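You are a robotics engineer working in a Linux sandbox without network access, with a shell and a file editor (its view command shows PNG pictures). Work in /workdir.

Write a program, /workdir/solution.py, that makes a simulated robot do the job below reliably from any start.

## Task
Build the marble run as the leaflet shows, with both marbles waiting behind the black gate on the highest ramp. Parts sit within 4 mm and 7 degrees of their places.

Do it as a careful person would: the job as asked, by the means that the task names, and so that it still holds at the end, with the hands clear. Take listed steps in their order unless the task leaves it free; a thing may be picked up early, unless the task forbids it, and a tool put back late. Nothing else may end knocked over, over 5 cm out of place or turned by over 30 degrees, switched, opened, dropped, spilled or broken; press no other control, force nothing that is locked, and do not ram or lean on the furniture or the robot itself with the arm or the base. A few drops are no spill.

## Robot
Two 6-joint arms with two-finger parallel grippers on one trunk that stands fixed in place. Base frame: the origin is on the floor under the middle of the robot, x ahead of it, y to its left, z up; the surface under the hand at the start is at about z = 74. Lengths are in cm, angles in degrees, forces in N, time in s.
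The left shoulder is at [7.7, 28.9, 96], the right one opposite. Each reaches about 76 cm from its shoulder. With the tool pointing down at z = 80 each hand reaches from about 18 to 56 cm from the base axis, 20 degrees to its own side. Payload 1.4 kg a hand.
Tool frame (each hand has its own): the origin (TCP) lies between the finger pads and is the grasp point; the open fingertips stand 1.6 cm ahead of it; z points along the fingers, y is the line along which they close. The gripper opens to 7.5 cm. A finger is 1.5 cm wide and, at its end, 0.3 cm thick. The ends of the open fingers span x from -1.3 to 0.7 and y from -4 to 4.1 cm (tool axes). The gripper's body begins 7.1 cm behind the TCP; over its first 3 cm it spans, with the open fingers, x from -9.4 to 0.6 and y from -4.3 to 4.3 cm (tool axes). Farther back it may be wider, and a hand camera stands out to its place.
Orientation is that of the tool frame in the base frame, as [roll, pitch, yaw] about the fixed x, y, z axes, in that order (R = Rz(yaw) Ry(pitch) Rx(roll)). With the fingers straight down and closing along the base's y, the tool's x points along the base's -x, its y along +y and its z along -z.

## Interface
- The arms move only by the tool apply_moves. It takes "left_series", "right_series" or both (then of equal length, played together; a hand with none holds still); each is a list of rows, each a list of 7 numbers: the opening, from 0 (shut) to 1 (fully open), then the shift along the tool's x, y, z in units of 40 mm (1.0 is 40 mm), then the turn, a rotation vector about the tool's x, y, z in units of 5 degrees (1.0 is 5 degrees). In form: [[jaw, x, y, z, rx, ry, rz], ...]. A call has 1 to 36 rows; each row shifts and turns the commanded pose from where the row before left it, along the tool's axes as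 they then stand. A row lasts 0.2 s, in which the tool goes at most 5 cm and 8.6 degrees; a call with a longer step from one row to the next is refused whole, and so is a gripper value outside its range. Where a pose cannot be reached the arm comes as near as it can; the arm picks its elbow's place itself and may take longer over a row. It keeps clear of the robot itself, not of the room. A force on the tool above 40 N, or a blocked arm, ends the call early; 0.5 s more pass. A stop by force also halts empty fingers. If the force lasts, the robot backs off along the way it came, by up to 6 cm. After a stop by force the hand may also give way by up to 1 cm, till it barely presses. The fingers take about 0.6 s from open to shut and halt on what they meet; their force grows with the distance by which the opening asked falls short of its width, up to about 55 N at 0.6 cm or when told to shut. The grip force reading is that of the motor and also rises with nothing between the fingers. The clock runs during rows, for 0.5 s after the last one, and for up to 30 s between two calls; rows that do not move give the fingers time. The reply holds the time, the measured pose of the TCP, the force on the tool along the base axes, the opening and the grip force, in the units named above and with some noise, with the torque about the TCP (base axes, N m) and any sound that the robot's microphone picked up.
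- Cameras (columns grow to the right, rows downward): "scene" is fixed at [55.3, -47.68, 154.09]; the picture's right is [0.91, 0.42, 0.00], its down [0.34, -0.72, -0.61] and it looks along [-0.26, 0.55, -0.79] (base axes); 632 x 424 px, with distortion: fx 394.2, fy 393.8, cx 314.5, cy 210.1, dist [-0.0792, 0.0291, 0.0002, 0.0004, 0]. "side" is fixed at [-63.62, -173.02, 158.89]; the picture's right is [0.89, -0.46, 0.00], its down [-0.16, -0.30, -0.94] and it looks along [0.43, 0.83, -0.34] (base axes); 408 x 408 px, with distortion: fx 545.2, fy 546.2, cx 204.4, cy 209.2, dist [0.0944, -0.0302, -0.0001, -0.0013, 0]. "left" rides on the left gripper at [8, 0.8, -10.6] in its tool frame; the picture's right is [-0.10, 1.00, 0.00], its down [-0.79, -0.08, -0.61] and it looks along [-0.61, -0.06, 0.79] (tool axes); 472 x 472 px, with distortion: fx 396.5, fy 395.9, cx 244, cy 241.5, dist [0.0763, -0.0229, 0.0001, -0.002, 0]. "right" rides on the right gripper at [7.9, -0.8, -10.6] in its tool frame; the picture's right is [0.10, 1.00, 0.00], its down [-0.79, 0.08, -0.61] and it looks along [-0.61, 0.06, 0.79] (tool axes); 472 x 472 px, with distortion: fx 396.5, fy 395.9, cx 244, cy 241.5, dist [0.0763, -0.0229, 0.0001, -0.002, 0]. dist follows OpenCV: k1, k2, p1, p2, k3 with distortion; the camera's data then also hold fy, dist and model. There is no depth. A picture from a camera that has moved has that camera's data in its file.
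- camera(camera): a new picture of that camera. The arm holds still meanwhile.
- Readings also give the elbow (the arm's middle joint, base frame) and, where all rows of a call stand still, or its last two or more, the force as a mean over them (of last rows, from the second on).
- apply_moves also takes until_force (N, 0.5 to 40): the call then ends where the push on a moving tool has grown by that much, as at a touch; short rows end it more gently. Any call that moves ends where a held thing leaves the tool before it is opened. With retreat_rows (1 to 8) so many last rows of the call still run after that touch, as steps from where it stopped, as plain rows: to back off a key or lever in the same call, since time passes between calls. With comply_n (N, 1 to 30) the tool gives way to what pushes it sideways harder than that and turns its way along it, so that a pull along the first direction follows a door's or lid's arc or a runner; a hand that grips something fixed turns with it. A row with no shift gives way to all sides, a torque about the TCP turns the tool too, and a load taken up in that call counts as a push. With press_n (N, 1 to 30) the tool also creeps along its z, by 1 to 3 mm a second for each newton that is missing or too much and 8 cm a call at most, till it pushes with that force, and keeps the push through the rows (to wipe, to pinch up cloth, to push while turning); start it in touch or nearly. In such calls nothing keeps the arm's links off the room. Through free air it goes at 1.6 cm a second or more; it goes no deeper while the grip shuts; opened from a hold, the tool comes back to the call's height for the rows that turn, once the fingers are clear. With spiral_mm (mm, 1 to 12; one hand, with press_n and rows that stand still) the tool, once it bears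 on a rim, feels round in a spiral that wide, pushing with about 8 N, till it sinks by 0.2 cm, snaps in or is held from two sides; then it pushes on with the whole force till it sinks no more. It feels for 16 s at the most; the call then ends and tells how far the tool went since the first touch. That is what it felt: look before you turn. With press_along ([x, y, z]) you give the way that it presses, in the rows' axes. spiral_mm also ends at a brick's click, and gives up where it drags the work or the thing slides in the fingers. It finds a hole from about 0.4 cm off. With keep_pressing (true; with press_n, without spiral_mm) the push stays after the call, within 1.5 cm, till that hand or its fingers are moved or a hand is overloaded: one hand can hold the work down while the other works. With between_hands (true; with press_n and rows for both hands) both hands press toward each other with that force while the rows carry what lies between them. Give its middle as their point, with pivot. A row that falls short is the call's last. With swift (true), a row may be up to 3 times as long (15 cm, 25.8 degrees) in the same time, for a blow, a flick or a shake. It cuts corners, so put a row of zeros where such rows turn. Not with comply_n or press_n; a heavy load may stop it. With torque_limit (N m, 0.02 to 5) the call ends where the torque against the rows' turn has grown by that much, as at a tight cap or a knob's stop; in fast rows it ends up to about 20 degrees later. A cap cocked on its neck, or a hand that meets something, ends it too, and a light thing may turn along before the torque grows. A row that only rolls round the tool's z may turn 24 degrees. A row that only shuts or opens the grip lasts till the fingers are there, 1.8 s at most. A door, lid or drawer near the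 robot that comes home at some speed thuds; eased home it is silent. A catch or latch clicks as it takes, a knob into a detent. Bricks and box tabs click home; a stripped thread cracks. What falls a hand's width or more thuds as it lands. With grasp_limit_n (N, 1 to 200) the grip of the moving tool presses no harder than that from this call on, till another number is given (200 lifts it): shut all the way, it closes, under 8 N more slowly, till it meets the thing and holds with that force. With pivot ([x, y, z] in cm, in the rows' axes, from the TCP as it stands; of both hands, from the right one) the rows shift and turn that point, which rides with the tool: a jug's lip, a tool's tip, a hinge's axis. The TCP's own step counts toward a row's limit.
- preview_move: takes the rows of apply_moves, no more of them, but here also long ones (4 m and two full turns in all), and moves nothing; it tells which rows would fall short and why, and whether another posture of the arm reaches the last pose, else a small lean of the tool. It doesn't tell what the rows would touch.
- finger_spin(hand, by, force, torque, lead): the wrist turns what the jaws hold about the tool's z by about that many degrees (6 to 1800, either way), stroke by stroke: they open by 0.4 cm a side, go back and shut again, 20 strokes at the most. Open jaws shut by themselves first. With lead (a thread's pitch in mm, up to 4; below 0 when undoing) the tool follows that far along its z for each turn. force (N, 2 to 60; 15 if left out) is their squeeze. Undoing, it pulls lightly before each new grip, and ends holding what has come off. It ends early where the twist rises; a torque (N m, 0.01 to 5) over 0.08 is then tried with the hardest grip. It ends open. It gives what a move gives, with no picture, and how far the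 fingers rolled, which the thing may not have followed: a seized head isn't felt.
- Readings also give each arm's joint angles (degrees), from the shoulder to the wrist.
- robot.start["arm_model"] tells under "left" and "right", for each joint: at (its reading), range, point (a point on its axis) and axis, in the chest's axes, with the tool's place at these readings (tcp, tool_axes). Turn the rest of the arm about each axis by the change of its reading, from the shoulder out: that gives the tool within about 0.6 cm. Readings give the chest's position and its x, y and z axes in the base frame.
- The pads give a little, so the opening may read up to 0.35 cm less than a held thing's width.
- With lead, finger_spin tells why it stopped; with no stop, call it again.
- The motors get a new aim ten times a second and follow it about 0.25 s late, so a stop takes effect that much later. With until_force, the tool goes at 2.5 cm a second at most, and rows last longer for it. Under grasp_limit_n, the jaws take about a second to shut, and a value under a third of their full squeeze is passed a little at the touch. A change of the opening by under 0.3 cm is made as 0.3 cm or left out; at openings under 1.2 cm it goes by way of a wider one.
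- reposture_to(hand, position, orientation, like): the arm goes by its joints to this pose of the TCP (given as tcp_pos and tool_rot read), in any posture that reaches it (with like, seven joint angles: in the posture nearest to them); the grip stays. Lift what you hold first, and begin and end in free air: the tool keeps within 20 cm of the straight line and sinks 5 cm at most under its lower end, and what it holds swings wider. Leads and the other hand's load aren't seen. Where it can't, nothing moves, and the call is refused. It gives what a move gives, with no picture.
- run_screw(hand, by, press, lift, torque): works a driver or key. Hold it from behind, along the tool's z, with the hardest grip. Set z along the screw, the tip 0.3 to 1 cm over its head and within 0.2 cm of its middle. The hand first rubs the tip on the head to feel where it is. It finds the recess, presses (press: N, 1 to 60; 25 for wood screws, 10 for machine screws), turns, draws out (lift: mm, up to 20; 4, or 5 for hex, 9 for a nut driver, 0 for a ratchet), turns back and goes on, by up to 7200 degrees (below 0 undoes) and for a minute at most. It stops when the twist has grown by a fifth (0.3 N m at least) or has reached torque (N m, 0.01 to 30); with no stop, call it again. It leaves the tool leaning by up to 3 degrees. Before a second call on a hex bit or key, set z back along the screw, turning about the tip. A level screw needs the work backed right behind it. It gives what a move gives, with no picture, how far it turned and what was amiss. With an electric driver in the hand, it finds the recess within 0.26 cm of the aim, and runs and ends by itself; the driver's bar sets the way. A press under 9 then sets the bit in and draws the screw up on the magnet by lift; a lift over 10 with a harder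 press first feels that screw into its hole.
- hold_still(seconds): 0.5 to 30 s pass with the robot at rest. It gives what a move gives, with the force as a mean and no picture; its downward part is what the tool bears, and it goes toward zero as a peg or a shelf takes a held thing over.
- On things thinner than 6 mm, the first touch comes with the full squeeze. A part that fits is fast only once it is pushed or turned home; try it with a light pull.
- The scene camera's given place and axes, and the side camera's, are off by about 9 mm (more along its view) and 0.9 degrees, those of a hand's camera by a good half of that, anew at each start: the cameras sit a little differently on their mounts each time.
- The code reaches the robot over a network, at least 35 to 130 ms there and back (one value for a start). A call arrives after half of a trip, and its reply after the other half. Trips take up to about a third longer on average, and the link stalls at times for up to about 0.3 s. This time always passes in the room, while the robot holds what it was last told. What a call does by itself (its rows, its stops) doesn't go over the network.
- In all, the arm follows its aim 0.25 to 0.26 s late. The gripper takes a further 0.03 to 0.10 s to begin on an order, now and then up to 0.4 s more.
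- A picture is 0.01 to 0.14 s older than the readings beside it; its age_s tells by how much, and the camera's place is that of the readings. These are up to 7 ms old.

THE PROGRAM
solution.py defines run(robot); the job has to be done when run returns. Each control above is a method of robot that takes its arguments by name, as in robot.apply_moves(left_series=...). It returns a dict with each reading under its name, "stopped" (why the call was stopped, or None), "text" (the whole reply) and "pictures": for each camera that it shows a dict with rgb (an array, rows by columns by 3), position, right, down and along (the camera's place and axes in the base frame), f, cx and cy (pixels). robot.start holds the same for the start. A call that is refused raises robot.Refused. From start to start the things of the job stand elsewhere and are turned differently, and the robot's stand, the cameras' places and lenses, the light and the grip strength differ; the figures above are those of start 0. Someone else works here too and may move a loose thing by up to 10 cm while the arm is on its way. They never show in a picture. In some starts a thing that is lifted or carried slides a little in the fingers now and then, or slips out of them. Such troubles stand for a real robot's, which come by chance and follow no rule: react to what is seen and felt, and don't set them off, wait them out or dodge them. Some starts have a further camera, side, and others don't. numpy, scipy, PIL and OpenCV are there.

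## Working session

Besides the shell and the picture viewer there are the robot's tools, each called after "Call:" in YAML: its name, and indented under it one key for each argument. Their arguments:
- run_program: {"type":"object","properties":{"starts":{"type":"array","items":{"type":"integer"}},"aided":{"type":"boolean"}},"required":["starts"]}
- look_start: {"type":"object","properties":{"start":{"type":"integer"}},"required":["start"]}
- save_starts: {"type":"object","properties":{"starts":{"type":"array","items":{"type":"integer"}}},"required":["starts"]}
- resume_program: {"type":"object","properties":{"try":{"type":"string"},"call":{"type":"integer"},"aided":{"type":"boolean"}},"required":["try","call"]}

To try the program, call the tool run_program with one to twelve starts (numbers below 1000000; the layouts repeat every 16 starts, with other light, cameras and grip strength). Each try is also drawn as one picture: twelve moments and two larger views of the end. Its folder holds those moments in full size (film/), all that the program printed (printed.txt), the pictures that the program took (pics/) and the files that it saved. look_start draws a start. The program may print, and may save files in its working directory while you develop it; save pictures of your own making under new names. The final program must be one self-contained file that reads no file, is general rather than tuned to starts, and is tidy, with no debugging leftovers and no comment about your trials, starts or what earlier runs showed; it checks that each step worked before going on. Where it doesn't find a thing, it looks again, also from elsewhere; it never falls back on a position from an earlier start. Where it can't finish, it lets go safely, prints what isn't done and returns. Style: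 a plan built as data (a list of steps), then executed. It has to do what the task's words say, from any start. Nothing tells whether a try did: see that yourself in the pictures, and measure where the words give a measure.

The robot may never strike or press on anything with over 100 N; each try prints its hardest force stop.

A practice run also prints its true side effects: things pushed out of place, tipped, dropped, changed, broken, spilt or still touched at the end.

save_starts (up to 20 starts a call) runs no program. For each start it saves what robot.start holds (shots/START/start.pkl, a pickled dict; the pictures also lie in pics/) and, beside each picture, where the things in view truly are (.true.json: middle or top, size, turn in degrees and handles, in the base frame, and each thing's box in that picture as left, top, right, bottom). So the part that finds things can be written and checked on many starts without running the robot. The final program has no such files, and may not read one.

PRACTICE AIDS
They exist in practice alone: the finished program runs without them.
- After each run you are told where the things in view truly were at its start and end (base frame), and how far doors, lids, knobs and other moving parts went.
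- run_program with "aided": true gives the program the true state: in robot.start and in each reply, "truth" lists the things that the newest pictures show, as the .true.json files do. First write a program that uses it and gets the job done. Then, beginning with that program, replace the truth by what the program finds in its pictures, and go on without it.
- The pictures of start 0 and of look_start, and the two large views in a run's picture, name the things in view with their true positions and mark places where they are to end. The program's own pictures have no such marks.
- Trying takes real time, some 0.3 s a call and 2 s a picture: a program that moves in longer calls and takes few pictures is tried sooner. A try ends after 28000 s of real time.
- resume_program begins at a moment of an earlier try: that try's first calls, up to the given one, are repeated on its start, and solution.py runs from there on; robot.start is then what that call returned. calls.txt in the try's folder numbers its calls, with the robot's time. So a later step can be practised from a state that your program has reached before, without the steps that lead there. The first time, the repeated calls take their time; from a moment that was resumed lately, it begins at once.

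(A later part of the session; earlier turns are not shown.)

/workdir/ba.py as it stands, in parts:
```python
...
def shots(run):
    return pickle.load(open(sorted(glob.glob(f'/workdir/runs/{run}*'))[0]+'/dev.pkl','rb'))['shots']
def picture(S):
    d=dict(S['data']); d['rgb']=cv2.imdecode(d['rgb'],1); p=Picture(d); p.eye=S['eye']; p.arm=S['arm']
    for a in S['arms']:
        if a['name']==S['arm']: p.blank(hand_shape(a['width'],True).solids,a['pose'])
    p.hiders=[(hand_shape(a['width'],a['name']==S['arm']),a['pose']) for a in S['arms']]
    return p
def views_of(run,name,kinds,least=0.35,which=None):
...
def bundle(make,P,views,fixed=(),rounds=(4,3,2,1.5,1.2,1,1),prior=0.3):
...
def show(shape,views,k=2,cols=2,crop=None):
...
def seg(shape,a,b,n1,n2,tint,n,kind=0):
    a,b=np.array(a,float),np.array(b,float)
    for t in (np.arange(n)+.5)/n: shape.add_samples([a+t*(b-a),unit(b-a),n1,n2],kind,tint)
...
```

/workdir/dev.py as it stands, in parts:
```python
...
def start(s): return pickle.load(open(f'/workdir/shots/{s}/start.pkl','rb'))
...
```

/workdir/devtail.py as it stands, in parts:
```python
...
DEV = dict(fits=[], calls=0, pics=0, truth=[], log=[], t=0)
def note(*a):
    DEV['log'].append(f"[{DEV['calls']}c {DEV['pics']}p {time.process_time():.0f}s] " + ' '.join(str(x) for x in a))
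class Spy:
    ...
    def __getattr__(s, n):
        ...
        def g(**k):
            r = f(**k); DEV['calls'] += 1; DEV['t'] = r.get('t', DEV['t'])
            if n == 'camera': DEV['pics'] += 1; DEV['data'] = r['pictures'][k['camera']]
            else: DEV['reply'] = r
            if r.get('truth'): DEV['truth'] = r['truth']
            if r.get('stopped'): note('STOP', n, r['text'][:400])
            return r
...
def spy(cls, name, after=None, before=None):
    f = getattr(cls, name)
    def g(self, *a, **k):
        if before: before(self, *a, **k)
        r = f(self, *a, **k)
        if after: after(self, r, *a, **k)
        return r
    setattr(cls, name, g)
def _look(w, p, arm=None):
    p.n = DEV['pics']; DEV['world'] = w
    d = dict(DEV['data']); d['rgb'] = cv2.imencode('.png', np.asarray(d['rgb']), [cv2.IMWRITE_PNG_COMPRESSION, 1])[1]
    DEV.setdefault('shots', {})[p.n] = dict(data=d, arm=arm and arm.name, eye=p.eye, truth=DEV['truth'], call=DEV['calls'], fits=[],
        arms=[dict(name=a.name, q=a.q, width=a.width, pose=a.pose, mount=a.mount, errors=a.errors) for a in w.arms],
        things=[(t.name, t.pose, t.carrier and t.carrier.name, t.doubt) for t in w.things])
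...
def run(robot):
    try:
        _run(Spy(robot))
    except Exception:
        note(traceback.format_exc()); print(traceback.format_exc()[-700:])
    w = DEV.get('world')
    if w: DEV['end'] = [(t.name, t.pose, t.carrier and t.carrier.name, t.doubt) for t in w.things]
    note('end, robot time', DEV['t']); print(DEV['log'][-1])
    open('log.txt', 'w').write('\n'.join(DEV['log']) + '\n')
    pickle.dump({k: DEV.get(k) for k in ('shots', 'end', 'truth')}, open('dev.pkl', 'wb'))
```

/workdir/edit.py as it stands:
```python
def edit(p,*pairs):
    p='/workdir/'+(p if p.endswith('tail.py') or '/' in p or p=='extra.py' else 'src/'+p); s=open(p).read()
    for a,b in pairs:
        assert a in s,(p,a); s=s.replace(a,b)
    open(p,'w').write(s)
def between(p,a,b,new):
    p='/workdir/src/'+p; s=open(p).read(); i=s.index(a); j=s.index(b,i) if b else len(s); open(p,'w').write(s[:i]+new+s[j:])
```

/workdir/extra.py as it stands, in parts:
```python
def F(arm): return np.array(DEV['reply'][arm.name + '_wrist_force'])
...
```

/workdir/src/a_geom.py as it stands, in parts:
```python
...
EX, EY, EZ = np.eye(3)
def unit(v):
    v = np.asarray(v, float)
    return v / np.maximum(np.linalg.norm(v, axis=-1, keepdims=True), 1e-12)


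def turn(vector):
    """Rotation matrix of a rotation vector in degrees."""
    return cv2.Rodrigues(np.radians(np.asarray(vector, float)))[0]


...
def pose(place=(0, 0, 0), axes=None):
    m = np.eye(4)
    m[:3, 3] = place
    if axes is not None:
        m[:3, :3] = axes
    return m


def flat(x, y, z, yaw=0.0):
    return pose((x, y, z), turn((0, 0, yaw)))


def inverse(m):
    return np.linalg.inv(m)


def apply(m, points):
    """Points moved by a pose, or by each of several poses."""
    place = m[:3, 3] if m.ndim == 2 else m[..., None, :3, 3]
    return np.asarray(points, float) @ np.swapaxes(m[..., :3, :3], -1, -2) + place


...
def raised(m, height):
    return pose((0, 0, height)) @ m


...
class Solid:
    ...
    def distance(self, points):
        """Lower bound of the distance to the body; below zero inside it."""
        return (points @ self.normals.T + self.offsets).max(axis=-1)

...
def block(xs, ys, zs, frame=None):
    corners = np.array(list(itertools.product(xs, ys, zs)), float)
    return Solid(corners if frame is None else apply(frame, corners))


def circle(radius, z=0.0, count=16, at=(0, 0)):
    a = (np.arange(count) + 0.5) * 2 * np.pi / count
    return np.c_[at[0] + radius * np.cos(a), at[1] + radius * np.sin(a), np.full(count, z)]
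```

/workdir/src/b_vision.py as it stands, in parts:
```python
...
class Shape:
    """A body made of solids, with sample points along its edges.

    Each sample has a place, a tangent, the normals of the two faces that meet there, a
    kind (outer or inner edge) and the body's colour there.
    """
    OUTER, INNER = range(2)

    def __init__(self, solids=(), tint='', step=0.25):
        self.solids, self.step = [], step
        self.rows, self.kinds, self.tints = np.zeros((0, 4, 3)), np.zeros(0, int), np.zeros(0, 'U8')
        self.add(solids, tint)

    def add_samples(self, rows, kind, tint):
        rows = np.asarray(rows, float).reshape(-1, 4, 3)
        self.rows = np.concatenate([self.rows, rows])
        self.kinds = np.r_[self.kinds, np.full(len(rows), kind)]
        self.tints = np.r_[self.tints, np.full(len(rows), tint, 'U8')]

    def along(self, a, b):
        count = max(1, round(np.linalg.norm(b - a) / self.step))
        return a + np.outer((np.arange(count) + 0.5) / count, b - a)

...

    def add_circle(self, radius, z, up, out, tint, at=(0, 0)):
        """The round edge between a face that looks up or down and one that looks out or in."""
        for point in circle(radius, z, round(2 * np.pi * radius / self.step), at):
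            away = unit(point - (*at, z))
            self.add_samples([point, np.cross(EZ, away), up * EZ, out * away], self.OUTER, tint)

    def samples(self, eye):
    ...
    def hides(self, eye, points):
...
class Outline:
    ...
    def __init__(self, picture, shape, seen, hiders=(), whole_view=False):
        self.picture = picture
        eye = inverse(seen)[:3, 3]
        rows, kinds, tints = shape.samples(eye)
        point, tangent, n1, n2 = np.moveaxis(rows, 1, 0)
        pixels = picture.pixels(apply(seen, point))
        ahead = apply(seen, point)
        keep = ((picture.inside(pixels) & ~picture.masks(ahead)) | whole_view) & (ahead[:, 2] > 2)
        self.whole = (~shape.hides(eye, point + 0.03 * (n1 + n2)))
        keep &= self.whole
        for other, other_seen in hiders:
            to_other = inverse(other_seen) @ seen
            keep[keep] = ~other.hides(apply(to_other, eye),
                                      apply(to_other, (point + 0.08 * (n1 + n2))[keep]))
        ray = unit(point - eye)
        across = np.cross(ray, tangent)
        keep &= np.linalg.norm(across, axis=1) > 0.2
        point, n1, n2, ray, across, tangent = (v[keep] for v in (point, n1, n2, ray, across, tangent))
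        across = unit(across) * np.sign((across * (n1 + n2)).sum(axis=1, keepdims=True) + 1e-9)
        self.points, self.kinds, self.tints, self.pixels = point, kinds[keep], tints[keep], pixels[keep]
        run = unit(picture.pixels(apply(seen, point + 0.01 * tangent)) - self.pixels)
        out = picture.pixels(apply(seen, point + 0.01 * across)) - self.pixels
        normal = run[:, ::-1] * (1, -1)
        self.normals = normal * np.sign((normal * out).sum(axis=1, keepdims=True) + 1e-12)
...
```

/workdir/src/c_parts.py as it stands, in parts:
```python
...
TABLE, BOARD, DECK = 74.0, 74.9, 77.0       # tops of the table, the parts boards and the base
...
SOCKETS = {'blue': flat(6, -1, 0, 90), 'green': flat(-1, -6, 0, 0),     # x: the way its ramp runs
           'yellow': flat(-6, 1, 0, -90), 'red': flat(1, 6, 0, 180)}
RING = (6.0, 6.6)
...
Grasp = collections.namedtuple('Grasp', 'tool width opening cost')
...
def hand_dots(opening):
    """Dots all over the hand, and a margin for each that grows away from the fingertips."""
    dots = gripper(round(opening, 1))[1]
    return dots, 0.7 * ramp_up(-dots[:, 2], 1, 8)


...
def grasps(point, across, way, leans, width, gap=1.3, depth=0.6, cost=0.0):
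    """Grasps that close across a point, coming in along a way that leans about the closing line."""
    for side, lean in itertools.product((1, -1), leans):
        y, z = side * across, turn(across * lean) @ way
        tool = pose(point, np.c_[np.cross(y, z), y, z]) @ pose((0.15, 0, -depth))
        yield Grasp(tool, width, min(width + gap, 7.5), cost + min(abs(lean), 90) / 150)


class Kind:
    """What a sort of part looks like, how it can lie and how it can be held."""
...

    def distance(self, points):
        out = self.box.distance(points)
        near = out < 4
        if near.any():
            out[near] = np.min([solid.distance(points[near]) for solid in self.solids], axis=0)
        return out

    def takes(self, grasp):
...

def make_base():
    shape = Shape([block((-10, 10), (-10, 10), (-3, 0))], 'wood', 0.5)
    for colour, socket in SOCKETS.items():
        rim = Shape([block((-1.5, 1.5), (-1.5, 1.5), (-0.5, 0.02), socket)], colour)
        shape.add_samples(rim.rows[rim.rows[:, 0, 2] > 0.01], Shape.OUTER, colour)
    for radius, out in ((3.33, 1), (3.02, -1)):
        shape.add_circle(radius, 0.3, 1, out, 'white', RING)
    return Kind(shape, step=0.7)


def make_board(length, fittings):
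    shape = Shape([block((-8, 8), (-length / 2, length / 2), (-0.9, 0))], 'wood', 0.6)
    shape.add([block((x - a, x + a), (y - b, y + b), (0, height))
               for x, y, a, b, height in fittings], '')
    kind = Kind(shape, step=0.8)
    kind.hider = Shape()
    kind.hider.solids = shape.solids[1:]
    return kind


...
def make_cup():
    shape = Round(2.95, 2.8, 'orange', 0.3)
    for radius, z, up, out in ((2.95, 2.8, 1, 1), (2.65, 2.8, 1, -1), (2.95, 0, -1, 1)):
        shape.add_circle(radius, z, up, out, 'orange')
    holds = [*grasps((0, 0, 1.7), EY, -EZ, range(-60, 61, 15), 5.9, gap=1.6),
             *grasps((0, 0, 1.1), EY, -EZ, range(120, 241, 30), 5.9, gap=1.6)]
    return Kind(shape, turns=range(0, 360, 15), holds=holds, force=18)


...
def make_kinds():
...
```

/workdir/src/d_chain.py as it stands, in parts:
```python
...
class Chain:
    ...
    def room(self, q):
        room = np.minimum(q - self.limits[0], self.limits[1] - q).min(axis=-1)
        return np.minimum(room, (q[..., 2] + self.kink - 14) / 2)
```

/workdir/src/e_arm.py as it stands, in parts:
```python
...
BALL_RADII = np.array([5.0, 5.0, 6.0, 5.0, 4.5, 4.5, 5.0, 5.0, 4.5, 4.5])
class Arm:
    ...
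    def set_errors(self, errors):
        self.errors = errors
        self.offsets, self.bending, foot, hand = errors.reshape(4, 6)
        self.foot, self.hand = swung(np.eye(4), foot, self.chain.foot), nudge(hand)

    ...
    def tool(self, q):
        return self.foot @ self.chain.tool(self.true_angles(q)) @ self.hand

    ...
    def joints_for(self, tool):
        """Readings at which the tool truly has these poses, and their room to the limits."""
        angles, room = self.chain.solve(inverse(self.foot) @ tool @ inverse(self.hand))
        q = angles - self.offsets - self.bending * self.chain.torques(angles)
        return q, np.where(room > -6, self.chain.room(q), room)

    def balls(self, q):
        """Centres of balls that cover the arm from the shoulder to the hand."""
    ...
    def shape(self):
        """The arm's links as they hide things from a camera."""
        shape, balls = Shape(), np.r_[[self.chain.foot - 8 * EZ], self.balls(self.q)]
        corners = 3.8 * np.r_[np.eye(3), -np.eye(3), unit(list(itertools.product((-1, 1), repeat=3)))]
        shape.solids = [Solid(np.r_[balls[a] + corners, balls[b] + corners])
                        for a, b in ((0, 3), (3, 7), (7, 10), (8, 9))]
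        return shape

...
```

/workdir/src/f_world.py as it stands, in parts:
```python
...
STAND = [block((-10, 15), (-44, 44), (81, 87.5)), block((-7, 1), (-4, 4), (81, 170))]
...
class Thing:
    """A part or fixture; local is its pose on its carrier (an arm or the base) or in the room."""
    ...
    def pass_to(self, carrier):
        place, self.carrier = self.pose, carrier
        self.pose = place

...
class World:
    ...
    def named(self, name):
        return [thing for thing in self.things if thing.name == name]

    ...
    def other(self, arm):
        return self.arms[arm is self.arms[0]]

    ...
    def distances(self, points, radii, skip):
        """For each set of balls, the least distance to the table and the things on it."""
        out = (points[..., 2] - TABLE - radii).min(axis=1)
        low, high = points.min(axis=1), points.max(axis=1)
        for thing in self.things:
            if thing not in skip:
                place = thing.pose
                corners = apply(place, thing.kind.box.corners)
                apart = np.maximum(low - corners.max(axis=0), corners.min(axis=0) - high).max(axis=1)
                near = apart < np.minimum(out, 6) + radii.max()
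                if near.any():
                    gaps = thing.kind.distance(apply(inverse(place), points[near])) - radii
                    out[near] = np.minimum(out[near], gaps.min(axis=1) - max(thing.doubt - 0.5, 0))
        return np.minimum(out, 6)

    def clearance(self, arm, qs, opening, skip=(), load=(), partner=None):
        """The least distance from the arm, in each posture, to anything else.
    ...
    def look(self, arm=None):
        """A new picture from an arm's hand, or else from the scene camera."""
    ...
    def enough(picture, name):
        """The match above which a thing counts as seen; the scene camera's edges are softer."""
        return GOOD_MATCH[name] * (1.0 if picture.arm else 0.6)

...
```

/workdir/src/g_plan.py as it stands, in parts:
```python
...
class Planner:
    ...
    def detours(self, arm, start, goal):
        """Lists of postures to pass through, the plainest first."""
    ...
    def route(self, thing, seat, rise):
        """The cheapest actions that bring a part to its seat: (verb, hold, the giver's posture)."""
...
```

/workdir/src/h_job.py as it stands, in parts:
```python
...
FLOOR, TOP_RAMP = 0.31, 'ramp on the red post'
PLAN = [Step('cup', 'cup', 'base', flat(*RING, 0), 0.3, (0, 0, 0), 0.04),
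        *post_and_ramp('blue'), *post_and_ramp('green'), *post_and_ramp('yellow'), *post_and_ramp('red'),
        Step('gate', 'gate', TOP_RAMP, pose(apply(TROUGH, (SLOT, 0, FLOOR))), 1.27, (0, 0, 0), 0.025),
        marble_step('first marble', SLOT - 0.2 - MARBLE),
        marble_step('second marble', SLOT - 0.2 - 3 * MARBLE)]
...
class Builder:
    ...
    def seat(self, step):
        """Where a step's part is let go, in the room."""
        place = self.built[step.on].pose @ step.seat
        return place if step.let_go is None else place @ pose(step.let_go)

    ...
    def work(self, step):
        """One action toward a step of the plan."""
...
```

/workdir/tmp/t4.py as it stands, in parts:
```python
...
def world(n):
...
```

View /workdir/tmp/m.png

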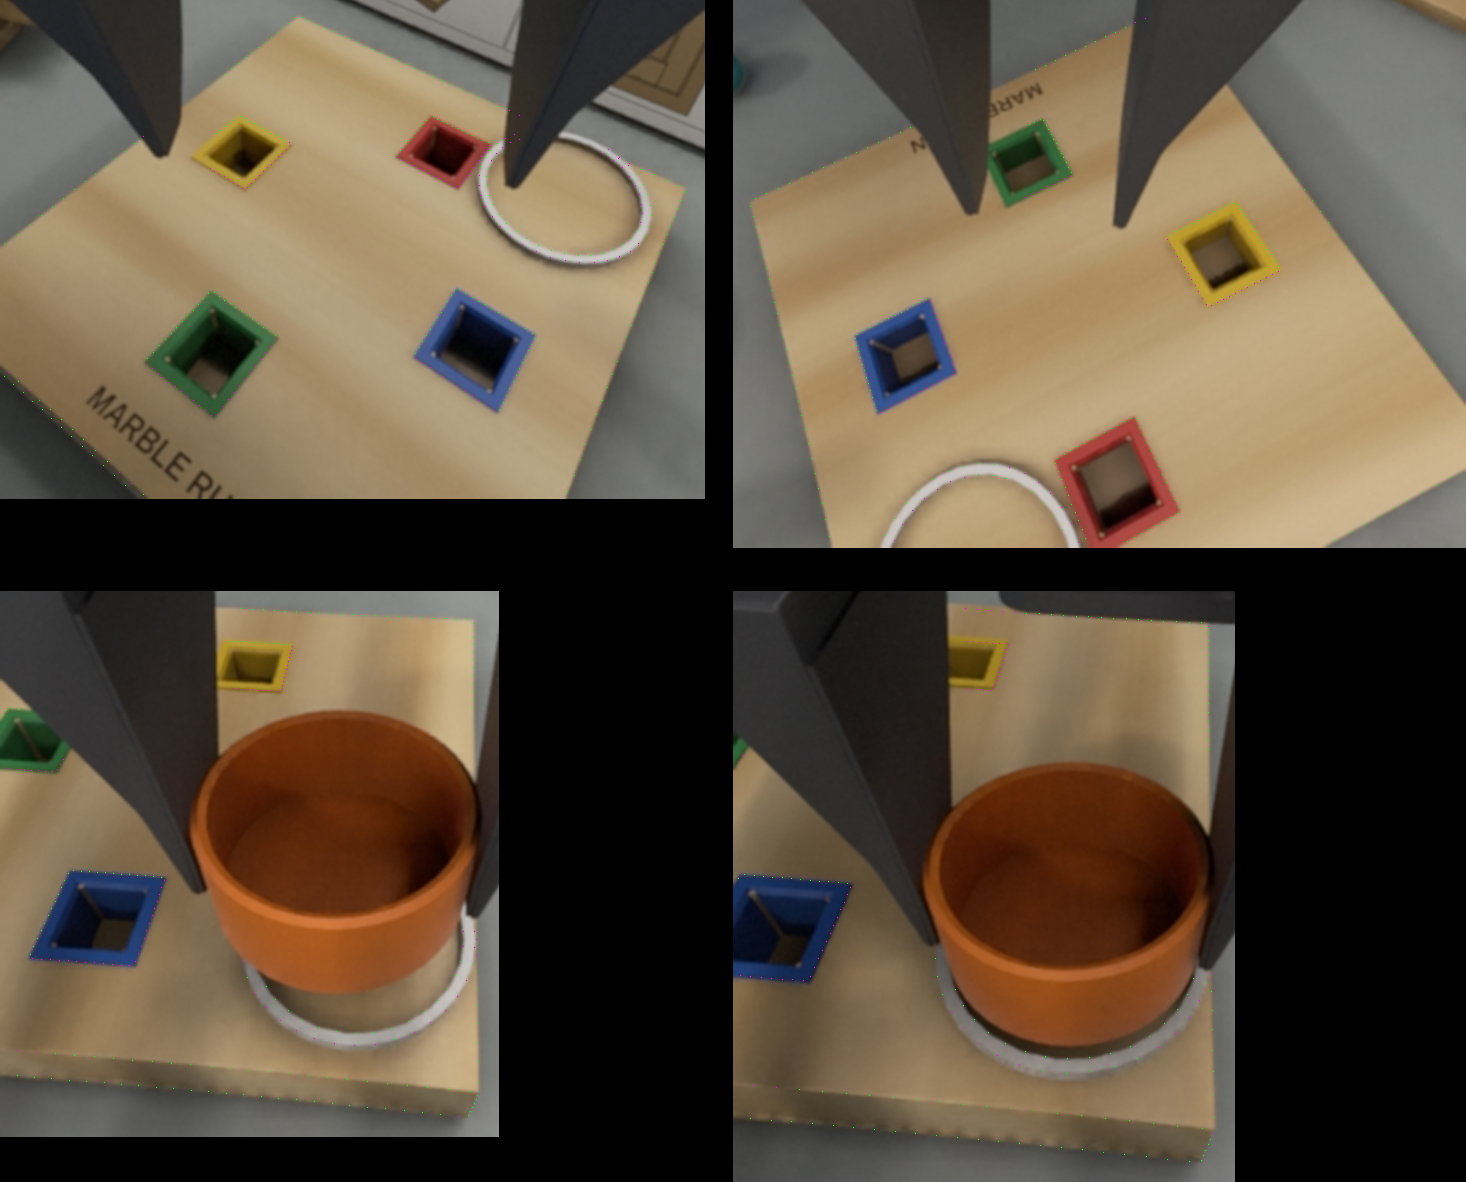

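```bash
cd /workdir; cat edit.py; python3 - <<'EOF'
from edit import *
edit('src/b_vision.py',
("""    kind (outer or inner edge) and the body's colour there.
    \"\"\"
    OUTER, INNER = range(2)""","""    kind and the body's colour there. A faint edge shows only where it is part of the outline.
    \"\"\"
    OUTER, INNER, FAINT = range(3)"""),
("""    def add_circle(self, radius, z, up, out, tint, at=(0, 0)):
        \"\"\"The round edge between a face that looks up or down and one that looks out or in.\"\"\"
        for point in circle(radius, z, round(2 * np.pi * radius / self.step), at):
            away = unit(point - (*at, z))
            self.add_samples([point, np.cross(EZ, away), up * EZ, out * away], self.OUTER, tint)
""","""    def add_circle(self, radius, z, up, out, kind, tint, at=(0, 0)):
        \"\"\"The round edge between a face that looks up or down and one that looks out or in.\"\"\"
        for point in circle(radius, z, round(2 * np.pi * radius / self.step), at):
            away = unit(point - (*at, z))
            self.add_samples([point, np.cross(EZ, away), up * EZ, out * away], kind, tint)

    def add_square(self, half, z, up, out, kind, tint, at=(0, 0)):
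        for away in (EX, EY, -EX, -EY):
            middle, side = (*at, z) + half * away, np.cross(EZ, away)
            for point in self.along(middle - 0.95 * half * side, middle + 0.95 * half * side):
                self.add_samples([point, side, up * EZ, out * away], kind, tint)
"""),
("""        pixels = picture.pixels(apply(seen, point))
        ahead = apply(seen, point)
""","""        ahead, ray = apply(seen, point), unit(point - eye)
        pixels = picture.pixels(ahead)
"""),
("""        self.whole = (~shape.hides(eye, point + 0.03 * (n1 + n2)))
""","""        self.whole = ~shape.hides(eye, point + 0.03 * (n1 + n2))
        self.whole &= (kinds != Shape.FAINT) | ((ray * n1).sum(axis=1) * (ray * n2).sum(axis=1) < 0)
"""),
("""        ray = unit(point - eye)
        across""","""        across"""))
edit('src/c_parts.py',("shape.add_circle(radius, z, up, out, 'orange')","shape.add_circle(radius, z, up, out, Shape.OUTER, 'orange')"),("shape.add_circle(radius, 0.3, 1, out, 'white', RING)","shape.add_circle(radius, 0.3, 1, out, Shape.OUTER, 'white', RING)"))
EOF
cat >> ba.py <<'EOF'
def ring(shape,r,z,up,out,tint,at,n,kind=0):
    for pt in circle(r,z,n,at):
        away=unit(pt-(*at,z)); shape.add_samples([pt,np.cross(EZ,away),up*EZ,out*away],kind,tint)
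EOF
cat > tmp/b1.py <<'EOF'
import sys; sys.path.insert(0,'/workdir')
from ba import *
K=make_kinds()
def make(hx,hy,th,rim,rz,rb,mouth,sa,sb,ri,ro,rh,rx,ry):
    s=Shape(); s.solids=[block((-hx,hx),(-hy,hy),(-th,-0.08))]
    for k,(a,b) in enumerate([(hx,hy),(hy,hx)]*2):
        R=turn(EZ*90*k)
        seg(s,R@(a,-b,0),R@(a,b,0),EZ,R@EX,'wood',40); seg(s,R@(a,-b,-th),R@(a,b,-th),-EZ,R@EX,'wood',40); seg(s,R@(a,b,-th),R@(a,b,0),R@EX,R@EY,'wood',6)
    for k,c in enumerate(['blue','red','yellow','green']):
        m=turn(EZ*90*k)@(sa,sb,0)
        for j in range(4):
            R=turn(EZ*90*j); seg(s,m+R@(rim,-1.4,rz),m+R@(rim,1.4,rz),EZ,R@EX,c,12,2); seg(s,m+R@(rim,-1.4,rb),m+R@(rim,1.4,rb),-EZ,R@EX,c,12,2)
            seg(s,m+R@(mouth,-1,rz),m+R@(mouth,1,rz),EZ,-R@EX,'',8,2)
    for z,up in ((rh,1),(0,-1)): ring(s,ro,z,up,1,'white',(rx,ry),40,2); ring(s,ri,z,up,-1,'white',(rx,ry),40,2)
    return s
V=views_of('012','base',K)
P=bundle(make,dict(hx=10,hy=10,th=2.3,rim=1.5,rz=.1,rb=0,mouth=1.12,sa=6,sb=-1,ri=3.0,ro=3.3,rh=.4,rx=6,ry=6.6),V,fixed=['sa','rb'])
show(make(**P),[V[2],V[-2]],3,2,[(60,150,310,370),(0,200,320,420)])
EOF
python3 tmp/b1.py
```

```text
def edit(p,*pairs):
    p='/workdir/'+(p if p.endswith('tail.py') or '/' in p or p=='extra.py' else 'src/'+p); s=open(p).read()
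    for a,b in pairs:
        assert a in s,(p,a); s=s.replace(a,b)
    open(p,'w').write(s)
def between(p,a,b,new):
    p='/workdir/src/'+p; s=open(p).read(); i=s.index(a); j=s.index(b,i) if b else len(s); open(p,'w').write(s[:i]+new+s[j:])
match [0.81 0.82 0.86 0.76 0.78 0.83 0.76 0.74 0.79 0.76 0.8  0.66]
hx 9.987±0.005, hy 9.982±0.005, th 2.273±0.016, rim 1.497±0.002, rz 0.097±0.008, mouth 1.087±0.004, sb -0.994±0.003, ri 3.073±0.006, ro 3.196±0.006, rh 0.498±0.013, rx 5.988±0.006, ry 6.669±0.008
```

View /workdir/tmp/m.png

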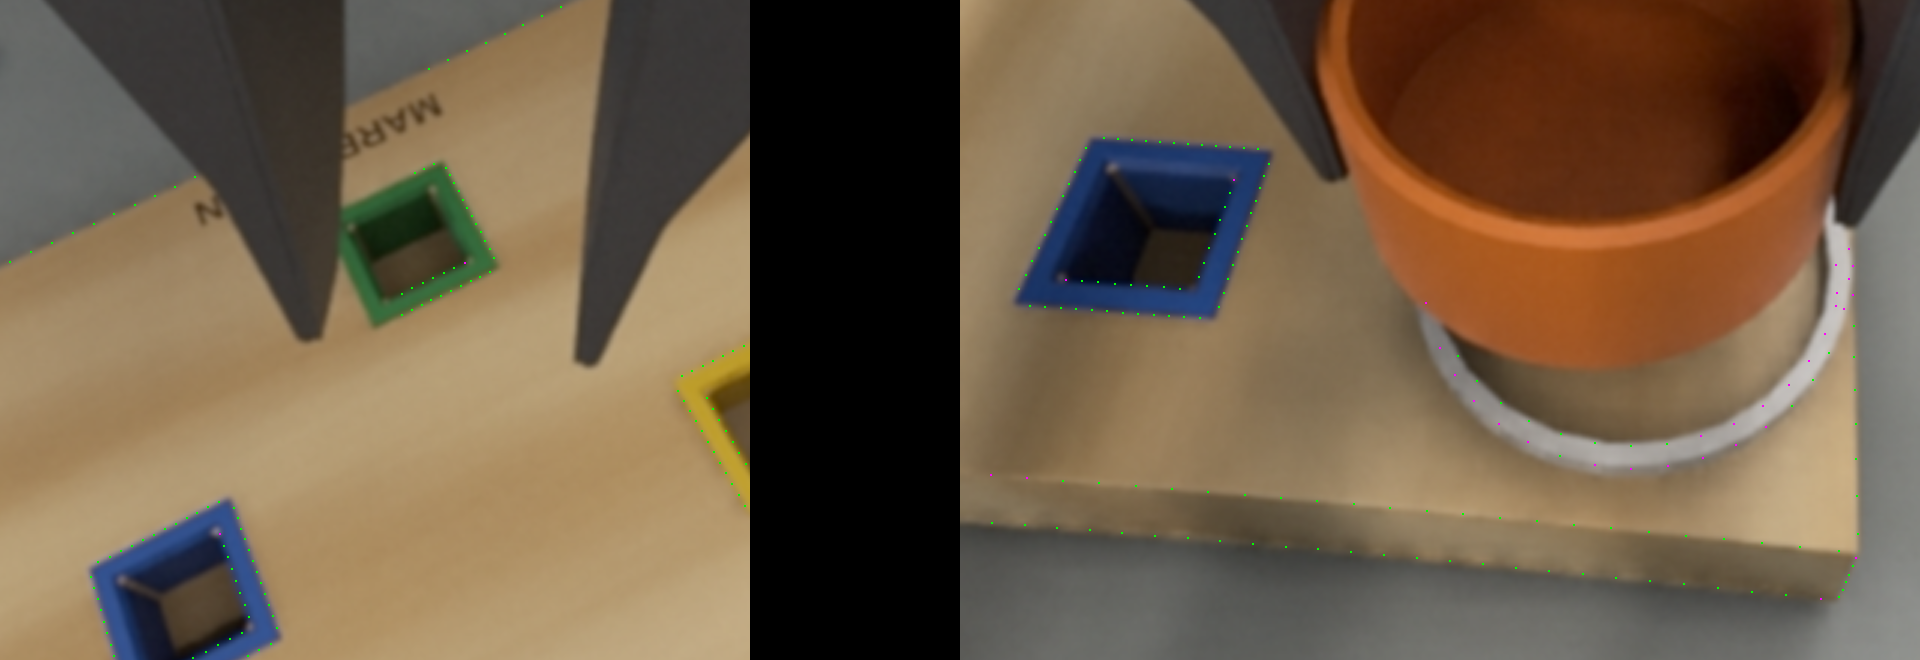

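```bash
cd /workdir; python3 - <<'EOF'
from edit import *
between('c_parts.py','def make_base():','def make_board','''def make_base():
    shape = Shape([block((-10, 10), (-10, 10), (-2.3, 0))], 'wood', 0.5)
    shape.solids, shape.step = [block((-10, 10), (-10, 10), (-2.3, -0.08))], 0.35
    for colour, socket in SOCKETS.items():
        for half, z, up, out, tint in ((1.5, 0.1, 1, 1, colour), (1.5, 0, -1, 1, colour), (1.09, 0.1, 1, -1, '')):
            shape.add_square(half, z, up, out, Shape.FAINT, tint, socket[:2, 3])
    shape.step = 0.6
    for radius, out in ((3.3, 1), (3.0, -1)):
        shape.add_circle(radius, 0.42, 1, out, Shape.OUTER, 'white', RING)
    return Kind(shape, [block((-10, 10), (-10, 10), (-3, 0))], step=0.7)


''')
edit('h_job.py',("flat(*RING, 0), 0.3,","flat(*RING, 0), 0.42,"))
EOF
python3 build.py; cat build.py
```

```text
2124 lines
import sys,glob
parts=['src/head.py']+sorted(glob.glob('src/[a-z]_*.py'))
s='\n\n'.join(open(p).read().rstrip('\n')+'\n' for p in parts)
if 'final' not in sys.argv:
    s+=open('devtail.py').read().replace('exec(EXTRA)',open(sys.argv[1] if len(sys.argv)>1 else 'extra.py').read())
open('solution.py','w').write(s); compile(s,'solution.py','exec'); print(len(s.splitlines()),'lines')
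```

Call:
run_program:
  starts: [0]
  aided: true

```text
start 0: the program ran to its end; ended at 148 s after 48 calls; force stops 0; side effects: mr cup is still touched; picture: runs/013_start0/film.png
truly, at the start (base frame, cm): marble run base middle [41.3, -2.3, 75.5], turned -94.0 degrees; catch cup middle [31.9, -22.5, 76.3], turned -93.0 degrees; red post middle [45.4, -22.8, 83.2], turned -93.0 degrees; wooden ramp middle [24.0, 22.4, 78.4], turned -71.0 degrees; yellow post middle [45.0, -30.3, 81.4], turned -93.0 degrees; wooden ramp middle [30.1, 24.5, 78.4], turned -71.0 degrees; green post middle [39.4, -22.4, 79.6], turned -93.0 degrees; wooden ramp middle [36.1, 26.6, 78.4], turned -71.0 degrees; blue post middle [35.7, -30.2, 77.8], turned 119.0 degrees; wooden ramp middle [43.7, 23.7, 78.1], turned -68.0 degrees; start gate middle [31.5, -30.5, 76.7], turned -93.0 degrees; glass marble middle [21.9, -11.6, 75.2], turned 93.0 degrees; glass marble middle [24.3, -28.1, 76.3], turned -93.0 degrees; ramp board middle [32.3, 25.3, 75.6], turned -71.0 degrees; post board middle [34.2, -26.2, 75.1], turned -93.0 degrees; marble run leaflet middle [66.9, 4.3, 87.3], turned -95.0 degrees
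truly, at the end (base frame, cm): marble run base middle [41.3, -2.3, 75.5], turned -94.0 degrees; catch cup middle [31.6, -22.7, 80.7], turned -93.0 degrees; red post middle [45.4, -22.8, 83.2], turned -93.0 degrees; wooden ramp middle [24.0, 22.4, 78.4], turned -71.0 degrees; yellow post middle [45.0, -30.3, 81.4], turned -93.0 degrees; wooden ramp middle [30.1, 24.5, 78.4], turned -71.0 degrees; green post middle [39.4, -22.4, 79.6], turned -93.0 degrees; wooden ramp middle [36.1, 26.6, 78.4], turned -71.0 degrees; blue post middle [35.7, -30.2, 77.8], turned 119.0 degrees; wooden ramp middle [43.7, 23.7, 78.1], turned -68.0 degrees; start gate middle [31.5, -30.5, 76.7], turned -93.0 degrees; glass marble middle [21.9, -11.6, 75.2], turned 93.0 degrees; glass marble middle [24.3, -28.1, 76.3], turned -93.0 degrees; post board middle [34.2, -26.2, 75.1], turned -93.0 degrees; marble run leaflet middle [66.9, 4.3, 87.3], turned -95.0 degrees
  File "solution.py", line 2117, in run
    _run(Spy(robot))
    ~~~~^^^^^^^^^^^^
  File "solution.py", line 2045, in run
    builder.work(step)
    ~~~~~~~~~~~~^^^^^^
  File "solution.py", line 2072, in g
    r = f(self, *a, **k)
  File "solution.py", line 2037, in work
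    self.put(hold, thing, step)
    ~~~~~~~~^^^^^^^^^^^^^^^^^^^
  File "solution.py", line 1966, in put
    self.reach(arm, goal(step.depth + 3))
    ~~~~~~~~~~^^^^^^^^^^^^^^^^^^^^^^^^^^^
  File "solution.py", line 1747, in reach
    self.travel(arm, q)
    ~~~~~~~~~~~^^^^^^^^
  File "solution.py", line 1739, in travel
    raise Trouble(f'no free way for the {arm.name} arm')
<run_path>.Trouble: no free way for the right arm

[48c 16p 34s] end, robot time 147.7
```

```bash
cd /workdir; python3 - <<'EOF'
from edit import *
edit('devtail.py',
("exec(EXTRA)","""def snapshot(b):
    w = b.world; T = w.things
    ref = lambda c: None if c is None else c.name if c in w.arms else T.index(c)
    return dict(call=DEV['calls'], pic=DEV['pics'], built={k: T.index(t) for k, t in b.built.items() if t in T},
        things=[dict({k: v for k, v in vars(t).items() if k != 'kind'}, carrier=ref(t.carrier)) for t in T],
        arms=[{k: (tuple(v) if k == 'grasp' and v else np.copy(v) if isinstance(v, np.ndarray) else v) for k, v in vars(a).items() if k not in ('robot', 'chain')} for a in w.arms])
def _snap(b, *a):
    DEV['builder'] = b; DEV.setdefault('states', []).append(snapshot(b))
spy(Builder, 'work', None, _snap)
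spy(Builder, 'survey', None, _snap)
exec(EXTRA)"""),
("    w = DEV.get('world')\n","    w = DEV.get('world'); _snap(DEV['builder']); DEV['start'] = {k: v for k, v in robot.start.items()}\n"),
("('shots', 'end', 'truth')","('shots', 'end', 'truth', 'states', 'start')"))
EOF
cat > replay.py <<'EOF'
from dev import *
load('a_geom','b_vision','c_parts','d_chain','e_arm','f_world','g_plan','h_job')
class Fake:
    class Refused(Exception): pass
    def __init__(s,start): s.start=start
    def reposture_to(s,**k): raise s.Refused
def dump(run): return pickle.load(open(sorted(glob.glob(f'/workdir/runs/{run}*'))[0]+'/dev.pkl','rb'))
def restore(b,S):
    w=b.world; w.things=[Thing(t['name'],w.kinds[t['name']],t['local']) for t in S['things']]
    for t,d in zip(w.things,S['things']):
        c=d['carrier']; vars(t).update(d); t.carrier=None if c is None else w.things[c] if isinstance(c,int) else w.arms[c=='left']
    for a,d in zip(w.arms,S['arms']): vars(a).update(d); a.grasp=a.grasp and Grasp(*a.grasp)
    b.built={k:w.things[i] for k,i in S['built'].items()}
def state(run,k=-1,pic=None):
    """builder at k-th work() (or at picture pic, with that picture)"""
    D=dump(run) if isinstance(run,str) else run; b=Builder(Fake(D['start']))
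    if pic is None: restore(b,D['states'][k]); return b
    S=D['shots'][pic]; restore(b,S['state']); d=dict(S['data']); d['rgb']=cv2.imdecode(d['rgb'],1)
    b.world.robot.camera=lambda camera: {'pictures':{camera:d}}
    return b,b.world.look(S['arm'] and b.world.arms[S['arm']=='left'])
EOF
python3 - <<'EOF'
from edit import *
edit('devtail.py',("call=DEV['calls'], fits=[],","call=DEV['calls'], fits=[], state=snapshot(DEV['builder']),"))
EOF
tail -32 runs/013_start0/log.txt | head -12; cat > tmp/p1.py <<'EOF'
import sys; sys.path.insert(0,'/workdir')
from replay import *
D=dump('013'); b=Builder(Fake(start(0))); w=b.world; S=D['shots'][16]
for a,d in zip(w.arms,S['arms']): a.set_errors(d['errors']); a.q=d['q']; a.width=d['width']; a.mount=d['mount']; a.calibrated=True
for n,p,c,d in D['end']:
    t=Thing(n,w.kinds[n],p); t.doubt=d; w.things.append(t)
    if c: t.pass_to(w.arms[0]); cup=t
    print(n,t.centre,d)
b.built['base'],=w.named('base'); arm=w.arms[0]; arm.grasp=cup.kind.grasps[0]
(v,h,o),=b.planner.route(cup,b.seat(PLAN[0]),3.42)
cup.pose=cup.pose@inverse(h.turn); q,room=arm.joints_for(raised(b.seat(PLAN[0]),3.42)@inverse(cup.local)); print(arm.q,q,room)
load=apply(cup.local,cup.kind.dots)
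print(w.clearance(arm,np.array([arm.q,q]),arm.width,(),load,w.arms[1].q))
for vias in itertools.islice(b.planner.detours(arm,arm.q,q),30):
    st=[arm.q,*vias,q]; print([ (w.clearance(arm,np.linspace(a,c,12),arm.width,(),load,w.arms[1].q).round(1).min(), arm.chain.room(np.linspace(a,c,12)).min().round()) for a,c in zip(st,st[1:])])
EOF
python3 tmp/p1.py 2>&1 | sed 's/np.float64//g'
```

```text
[36c 13p 32s]   follow right [-0.37  0.46  0.06 -0.07 -0.63 -0.09]
[37c 13p 32s]   follow right [-0.4   0.24 -0.05 -0.06 -0.64 -0.04]
[38c 14p 32s]   loose cup [ 32.76 -22.7   76.6 ] 0.72/163 [-0.22  0.22  0.1   0.2   0.3  -0.  ]
[40c 15p 32s]   loose cup [ 32.76 -22.76  76.58] 0.72/163 [-0.   -0.06 -0.02  0.16  0.37 -0.  ]
[45c 15p 32s]   trim False 4 [ 0.09  0.13  0.14  0.06 -0.23  0.27] -> [ 0.22  0.26  0.14 -0.14 -0.3   0.26]
[46c 15p 32s]   grip 0 6.02
[48c 16p 32s]   held 0.63/143 [ 0.03  0.03 -0.01  0.1  -0.04 -0.03] sd [0.02 0.02 0.22]
[48c 16p 32s] WORK cup
[48c 16p 32s] route cup [ 32.45 -22.99  81.02] [('put', 'right', np.float64(1.3), [-0.3, -0.0, 2.2], [0.0, 0.0, -1.0])]
[48c 16p 34s] Traceback (most recent call last):
  File "solution.py", line 2117, in run
    _run(Spy(robot))
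base [42.26 -2.51 75.49] 0.3
leaflet [70.07  4.61 87.25] 1.2
blue post [ 37.23 -30.71  77.29] 0.3
green post [ 40.39 -22.38  79.56] 0.3
yellow post [ 45.66 -30.51  81.4 ] 1.2
red post [ 47.19 -23.15  83.12] 0.3
cup [ 32.45 -22.99  81.02] 0.3
marble [ 24.64 -28.3   76.09] 0.3
marble [ 22.53 -11.48  75.25] 1.2
post board [ 35.11 -26.34  75.45] 0.3
gate [ 32.5  -30.96  76.98] 0.5
ramp board [33.97 25.45 75.76] 0.5
ramp [31.26 24.51 78.86] 0.5
ramp [37.41 26.58 78.78] 0.5
ramp [25.18 22.44 78.86] 0.5
ramp [45.03 23.65 78.47] 0.5
[ 22.73  13.06 131.35  38.78  87.79 -96.8 ] [21.93 58.84 53.27 70.27 88.49 56.19] 12.75511944248623
[1.96 1.53]
[((-0.6), (13.0))]
[((-0.9), (5.0)), ((-0.7), (5.0))]
[((-0.9), (5.0)), ((-0.7), (5.0))]
[((-0.4), (13.0)), ((-0.7), (13.0))]
[((-0.3), (13.0)), ((-0.4), (13.0))]
[((0.3), (13.0)), ((-0.0), (13.0))]
[((1.9), (21.0)), ((-1.2), (13.0))]
[((1.9), (21.0)), ((-1.2), (13.0))]
[((2.0), (18.0)), ((-1.1), (13.0))]
[((1.5), (21.0)), ((-1.2), (13.0))]
[((1.5), (21.0)), ((-1.1), (13.0))]
[((1.6), (21.0)), ((-0.9), (13.0))]
[((1.5), (21.0)), ((1.5), (13.0)), ((-0.7), (13.0))]
[((1.5), (21.0)), ((1.5), (13.0)), ((-0.4), (13.0))]
[((1.5), (21.0)), ((2.6), (13.0)), ((-0.7), (13.0))]
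[((1.5), (21.0)), ((-0.7), (5.0)), ((-0.7), (5.0))]
[((1.5), (21.0)), ((-0.7), (5.0)), ((-0.7), (5.0))]
[((1.9), (21.0)), ((2.4), (13.0)), ((-0.7), (13.0))]
[((1.9), (21.0)), ((2.4), (13.0)), ((-0.7), (13.0))]
[((1.5), (21.0)), ((4.3), (13.0)), ((-0.4), (13.0))]
[((1.5), (21.0)), ((-0.7), (5.0)), ((-0.7), (5.0))]
[((1.5), (21.0)), ((-0.7), (5.0)), ((-0.7), (5.0))]
[((1.5), (21.0)), ((1.5), (13.0)), ((-0.0), (13.0))]
[((1.6), (21.0)), ((2.6), (13.0)), ((-0.7), (13.0))]
[((1.9), (21.0)), ((2.8), (13.0)), ((-0.4), (13.0))]
[((1.9), (21.0)), ((2.8), (13.0)), ((-0.4), (13.0))]
[((1.9), (21.0)), ((-0.7), (5.0)), ((-0.7), (5.0))]
[((1.9), (21.0)), ((-0.7), (5.0)), ((-0.7), (5.0))]
[((1.9), (21.0)), ((-0.7), (5.0)), ((-0.7), (5.0))]
[((1.9), (21.0)), ((-0.7), (5.0)), ((-0.7), (5.0))]
```

```bash
cd /workdir; cat >> replay.py <<'EOF'
def nearest(w,arm,q,opening,load=(),skip=()):
    """what is closest, for one posture"""
    balls,(dots,radii)=arm.balls(q[None]),hand_dots(opening); dots=apply(arm.tool(q[None]),np.r_[dots,np.reshape(load,(-1,3))]); radii=np.r_[radii,np.zeros(len(load))]; out=[]
    for t in w.things:
        if t.carrier is not arm and t not in skip:
            o=[x for x in w.things if x is not t]; out+=[(round(w.distances(dots,radii,o)[0],1),t.name+' hand'),(round(w.distances(balls,BALL_RADII,o)[0],1),t.name+' arm')]
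    out.append((round(float((dots[0,:,2]-radii).min()-TABLE),1),'table'))
    out.append((round(min((s.distance(np.r_[dots[0],balls[0]])-np.r_[radii,BALL_RADII]-.5).min() for s in STAND),1),'stand'))
    return [(float(a),b) for a,b in sorted(out)[:3]], round(float(w.clearance(arm,q[None],opening,skip,load,w.other(arm).q)[0]),1)
EOF
sed -i '$ d' tmp/p1.py; sed -i '$ d' tmp/p1.py; cat >> tmp/p1.py <<'EOF'
print(w.arms[1].q, w.arms[1].pose[:3,3])
for x in np.linspace(q-np.eye(6)[1]*25,q,8): print(arm.tool(x)[:3,3],nearest(w,arm,x,arm.width,load))
EOF
python3 tmp/p1.py 2>&1 | tail -9
```

```text
[-54.51 -35.8   85.19  74.09  91.11  -0.5 ] [ 16.39  45.91 122.77]
[ 49.51  -8.2  102.97] ([(5.2, 'leaflet hand'), (6.0, 'base arm'), (6.0, 'base hand')], 5.2)
[ 49.82  -8.08 100.04] ([(4.2, 'leaflet hand'), (5.8, 'leaflet arm'), (6.0, 'base arm')], 4.2)
[49.96 -8.03 97.1 ] ([(2.9, 'leaflet hand'), (3.5, 'leaflet arm'), (6.0, 'base arm')], 2.9)
[49.93 -8.05 94.15] ([(2.7, 'leaflet hand'), (2.9, 'leaflet arm'), (6.0, 'base arm')], 2.7)
[49.73 -8.15 91.22] ([(2.4, 'leaflet arm'), (2.6, 'leaflet hand'), (5.8, 'red post hand')], 2.4)
[49.35 -8.31 88.3 ] ([(-0.1, 'leaflet arm'), (2.7, 'leaflet hand'), (4.7, 'red post hand')], -0.1)
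[48.82 -8.54 85.41] ([(1.8, 'leaflet arm'), (2.6, 'leaflet hand'), (4.3, 'red post hand')], 1.8)
[48.11 -8.83 82.57] ([(1.5, 'leaflet arm'), (2.7, 'leaflet hand'), (3.4, 'base hand')], 1.5)
```

```bash
cd /workdir; python3 - <<'EOF'
from edit import *
edit('c_parts.py',("""    def distance(self, points):
        out = self.box.distance(points)
        near = out < 4
""","""    def distance(self, points, radii=0):
        \"\"\"Distance of points, or balls, from the part; from its box where that is far enough.\"\"\"
        out = self.box.distance(points)
        near = out - radii < 4
"""),("""for solid in self.solids], axis=0)
        return out
""","""for solid in self.solids], axis=0)
        return out - radii
"""))
edit('f_world.py',("thing.kind.distance(apply(inverse(place), points[near])) - radii","thing.kind.distance(apply(inverse(place), points[near]), radii)"))
EOF
cat >> extra.py <<'EOF'
def _p0(a, s): DEV['q0'] = a.q; DEV['k0'] = np.where(s > 0, *a.stiction[::-1])
def _p1(a, r, s):
    note('    pulse', s, '->', a.q - DEV['q0'], 'K', DEV['k0'])
spy(Arm, 'pulse', _p1, _p0)
def _s0(a, aims, **k): DEV['s0'] = (a.name, a.q, a.aim, np.array(aims))
spy(Arm, 'send', lambda a, r, aims, **k: DEV.setdefault('sends', []).append((*DEV['s0'], a.q, F(a), DEV['calls'])), _s0)
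EOF
sed -i "s/'states', 'start')/'states', 'start', 'sends')/" devtail.py; python3 build.py
```

```text
2141 lines
```

Call:
run_program:
  starts: [0]
  aided: true

```text
start 0: the program ran to its end; ended at 333 s after 150 calls; force stops 0; side effects: none; picture: runs/014_start0/film.png
truly, at the start (base frame, cm): marble run base middle [41.3, -2.3, 75.5], turned -94.0 degrees; catch cup middle [31.9, -22.5, 76.3], turned -93.0 degrees; red post middle [45.4, -22.8, 83.2], turned -93.0 degrees; wooden ramp middle [24.0, 22.4, 78.4], turned -71.0 degrees; yellow post middle [45.0, -30.3, 81.4], turned -93.0 degrees; wooden ramp middle [30.1, 24.5, 78.4], turned -71.0 degrees; green post middle [39.4, -22.4, 79.6], turned -93.0 degrees; wooden ramp middle [36.1, 26.6, 78.4], turned -71.0 degrees; blue post middle [35.7, -30.2, 77.8], turned 119.0 degrees; wooden ramp middle [43.7, 23.7, 78.1], turned -68.0 degrees; start gate middle [31.5, -30.5, 76.7], turned -93.0 degrees; glass marble middle [21.9, -11.6, 75.2], turned 93.0 degrees; glass marble middle [24.3, -28.1, 76.3], turned -93.0 degrees; ramp board middle [32.3, 25.3, 75.6], turned -71.0 degrees; post board middle [34.2, -26.2, 75.1], turned -93.0 degrees; marble run leaflet middle [66.9, 4.3, 87.3], turned -95.0 degrees
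truly, at the end (base frame, cm): marble run base middle [41.3, -2.3, 75.5], turned -94.0 degrees; catch cup middle [47.5, -8.8, 78.0], turned -125.0 degrees; red post middle [45.4, -22.8, 83.2], turned -93.0 degrees; wooden ramp middle [24.0, 22.4, 78.4], turned -71.0 degrees; yellow post middle [45.0, -30.3, 81.4], turned -93.0 degrees; wooden ramp middle [30.1, 24.5, 78.4], turned -71.0 degrees; green post middle [39.4, -22.4, 79.6], turned -93.0 degrees; wooden ramp middle [38.6, -16.6, 75.5], turned 0.0 degrees; blue post middle [40.1, -6.0, 77.7], turned -94.0 degrees; wooden ramp middle [43.7, 23.7, 78.1], turned -68.0 degrees; start gate middle [31.5, -30.5, 76.7], turned -93.0 degrees; glass marble middle [21.9, -11.6, 75.2], turned 93.0 degrees; glass marble middle [24.3, -28.1, 76.3], turned -93.0 degrees; post board middle [34.2, -26.2, 75.1], turned -93.0 degrees; marble run leaflet middle [66.9, 4.3, 87.3], turned -95.0 degrees
e "solution.py", line 2134, in run
    _run(Spy(robot))
    ~~~~^^^^^^^^^^^^
  File "solution.py", line 2046, in run
    builder.work(step)
    ~~~~~~~~~~~~^^^^^^
  File "solution.py", line 2073, in g
    r = f(self, *a, **k)
  File "solution.py", line 2073, in g
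    r = f(self, *a, **k)
  File "solution.py", line 2034, in work
    self.take(hold, thing)
    ~~~~~~~~~^^^^^^^^^^^^^
  File "solution.py", line 1931, in take
    self.approach(hold, thing, self.sight_loose)
    ~~~~~~~~~~~~~^^^^^^^^^^^^^^^^^^^^^^^^^^^^^^^
  File "solution.py", line 1916, in approach
    raise Trouble(f'the way to the {thing.name} is not as planned')
<run_path>.Trouble: the way to the green post is not as planned

[150c 36p 43s] end, robot time 333.0
```

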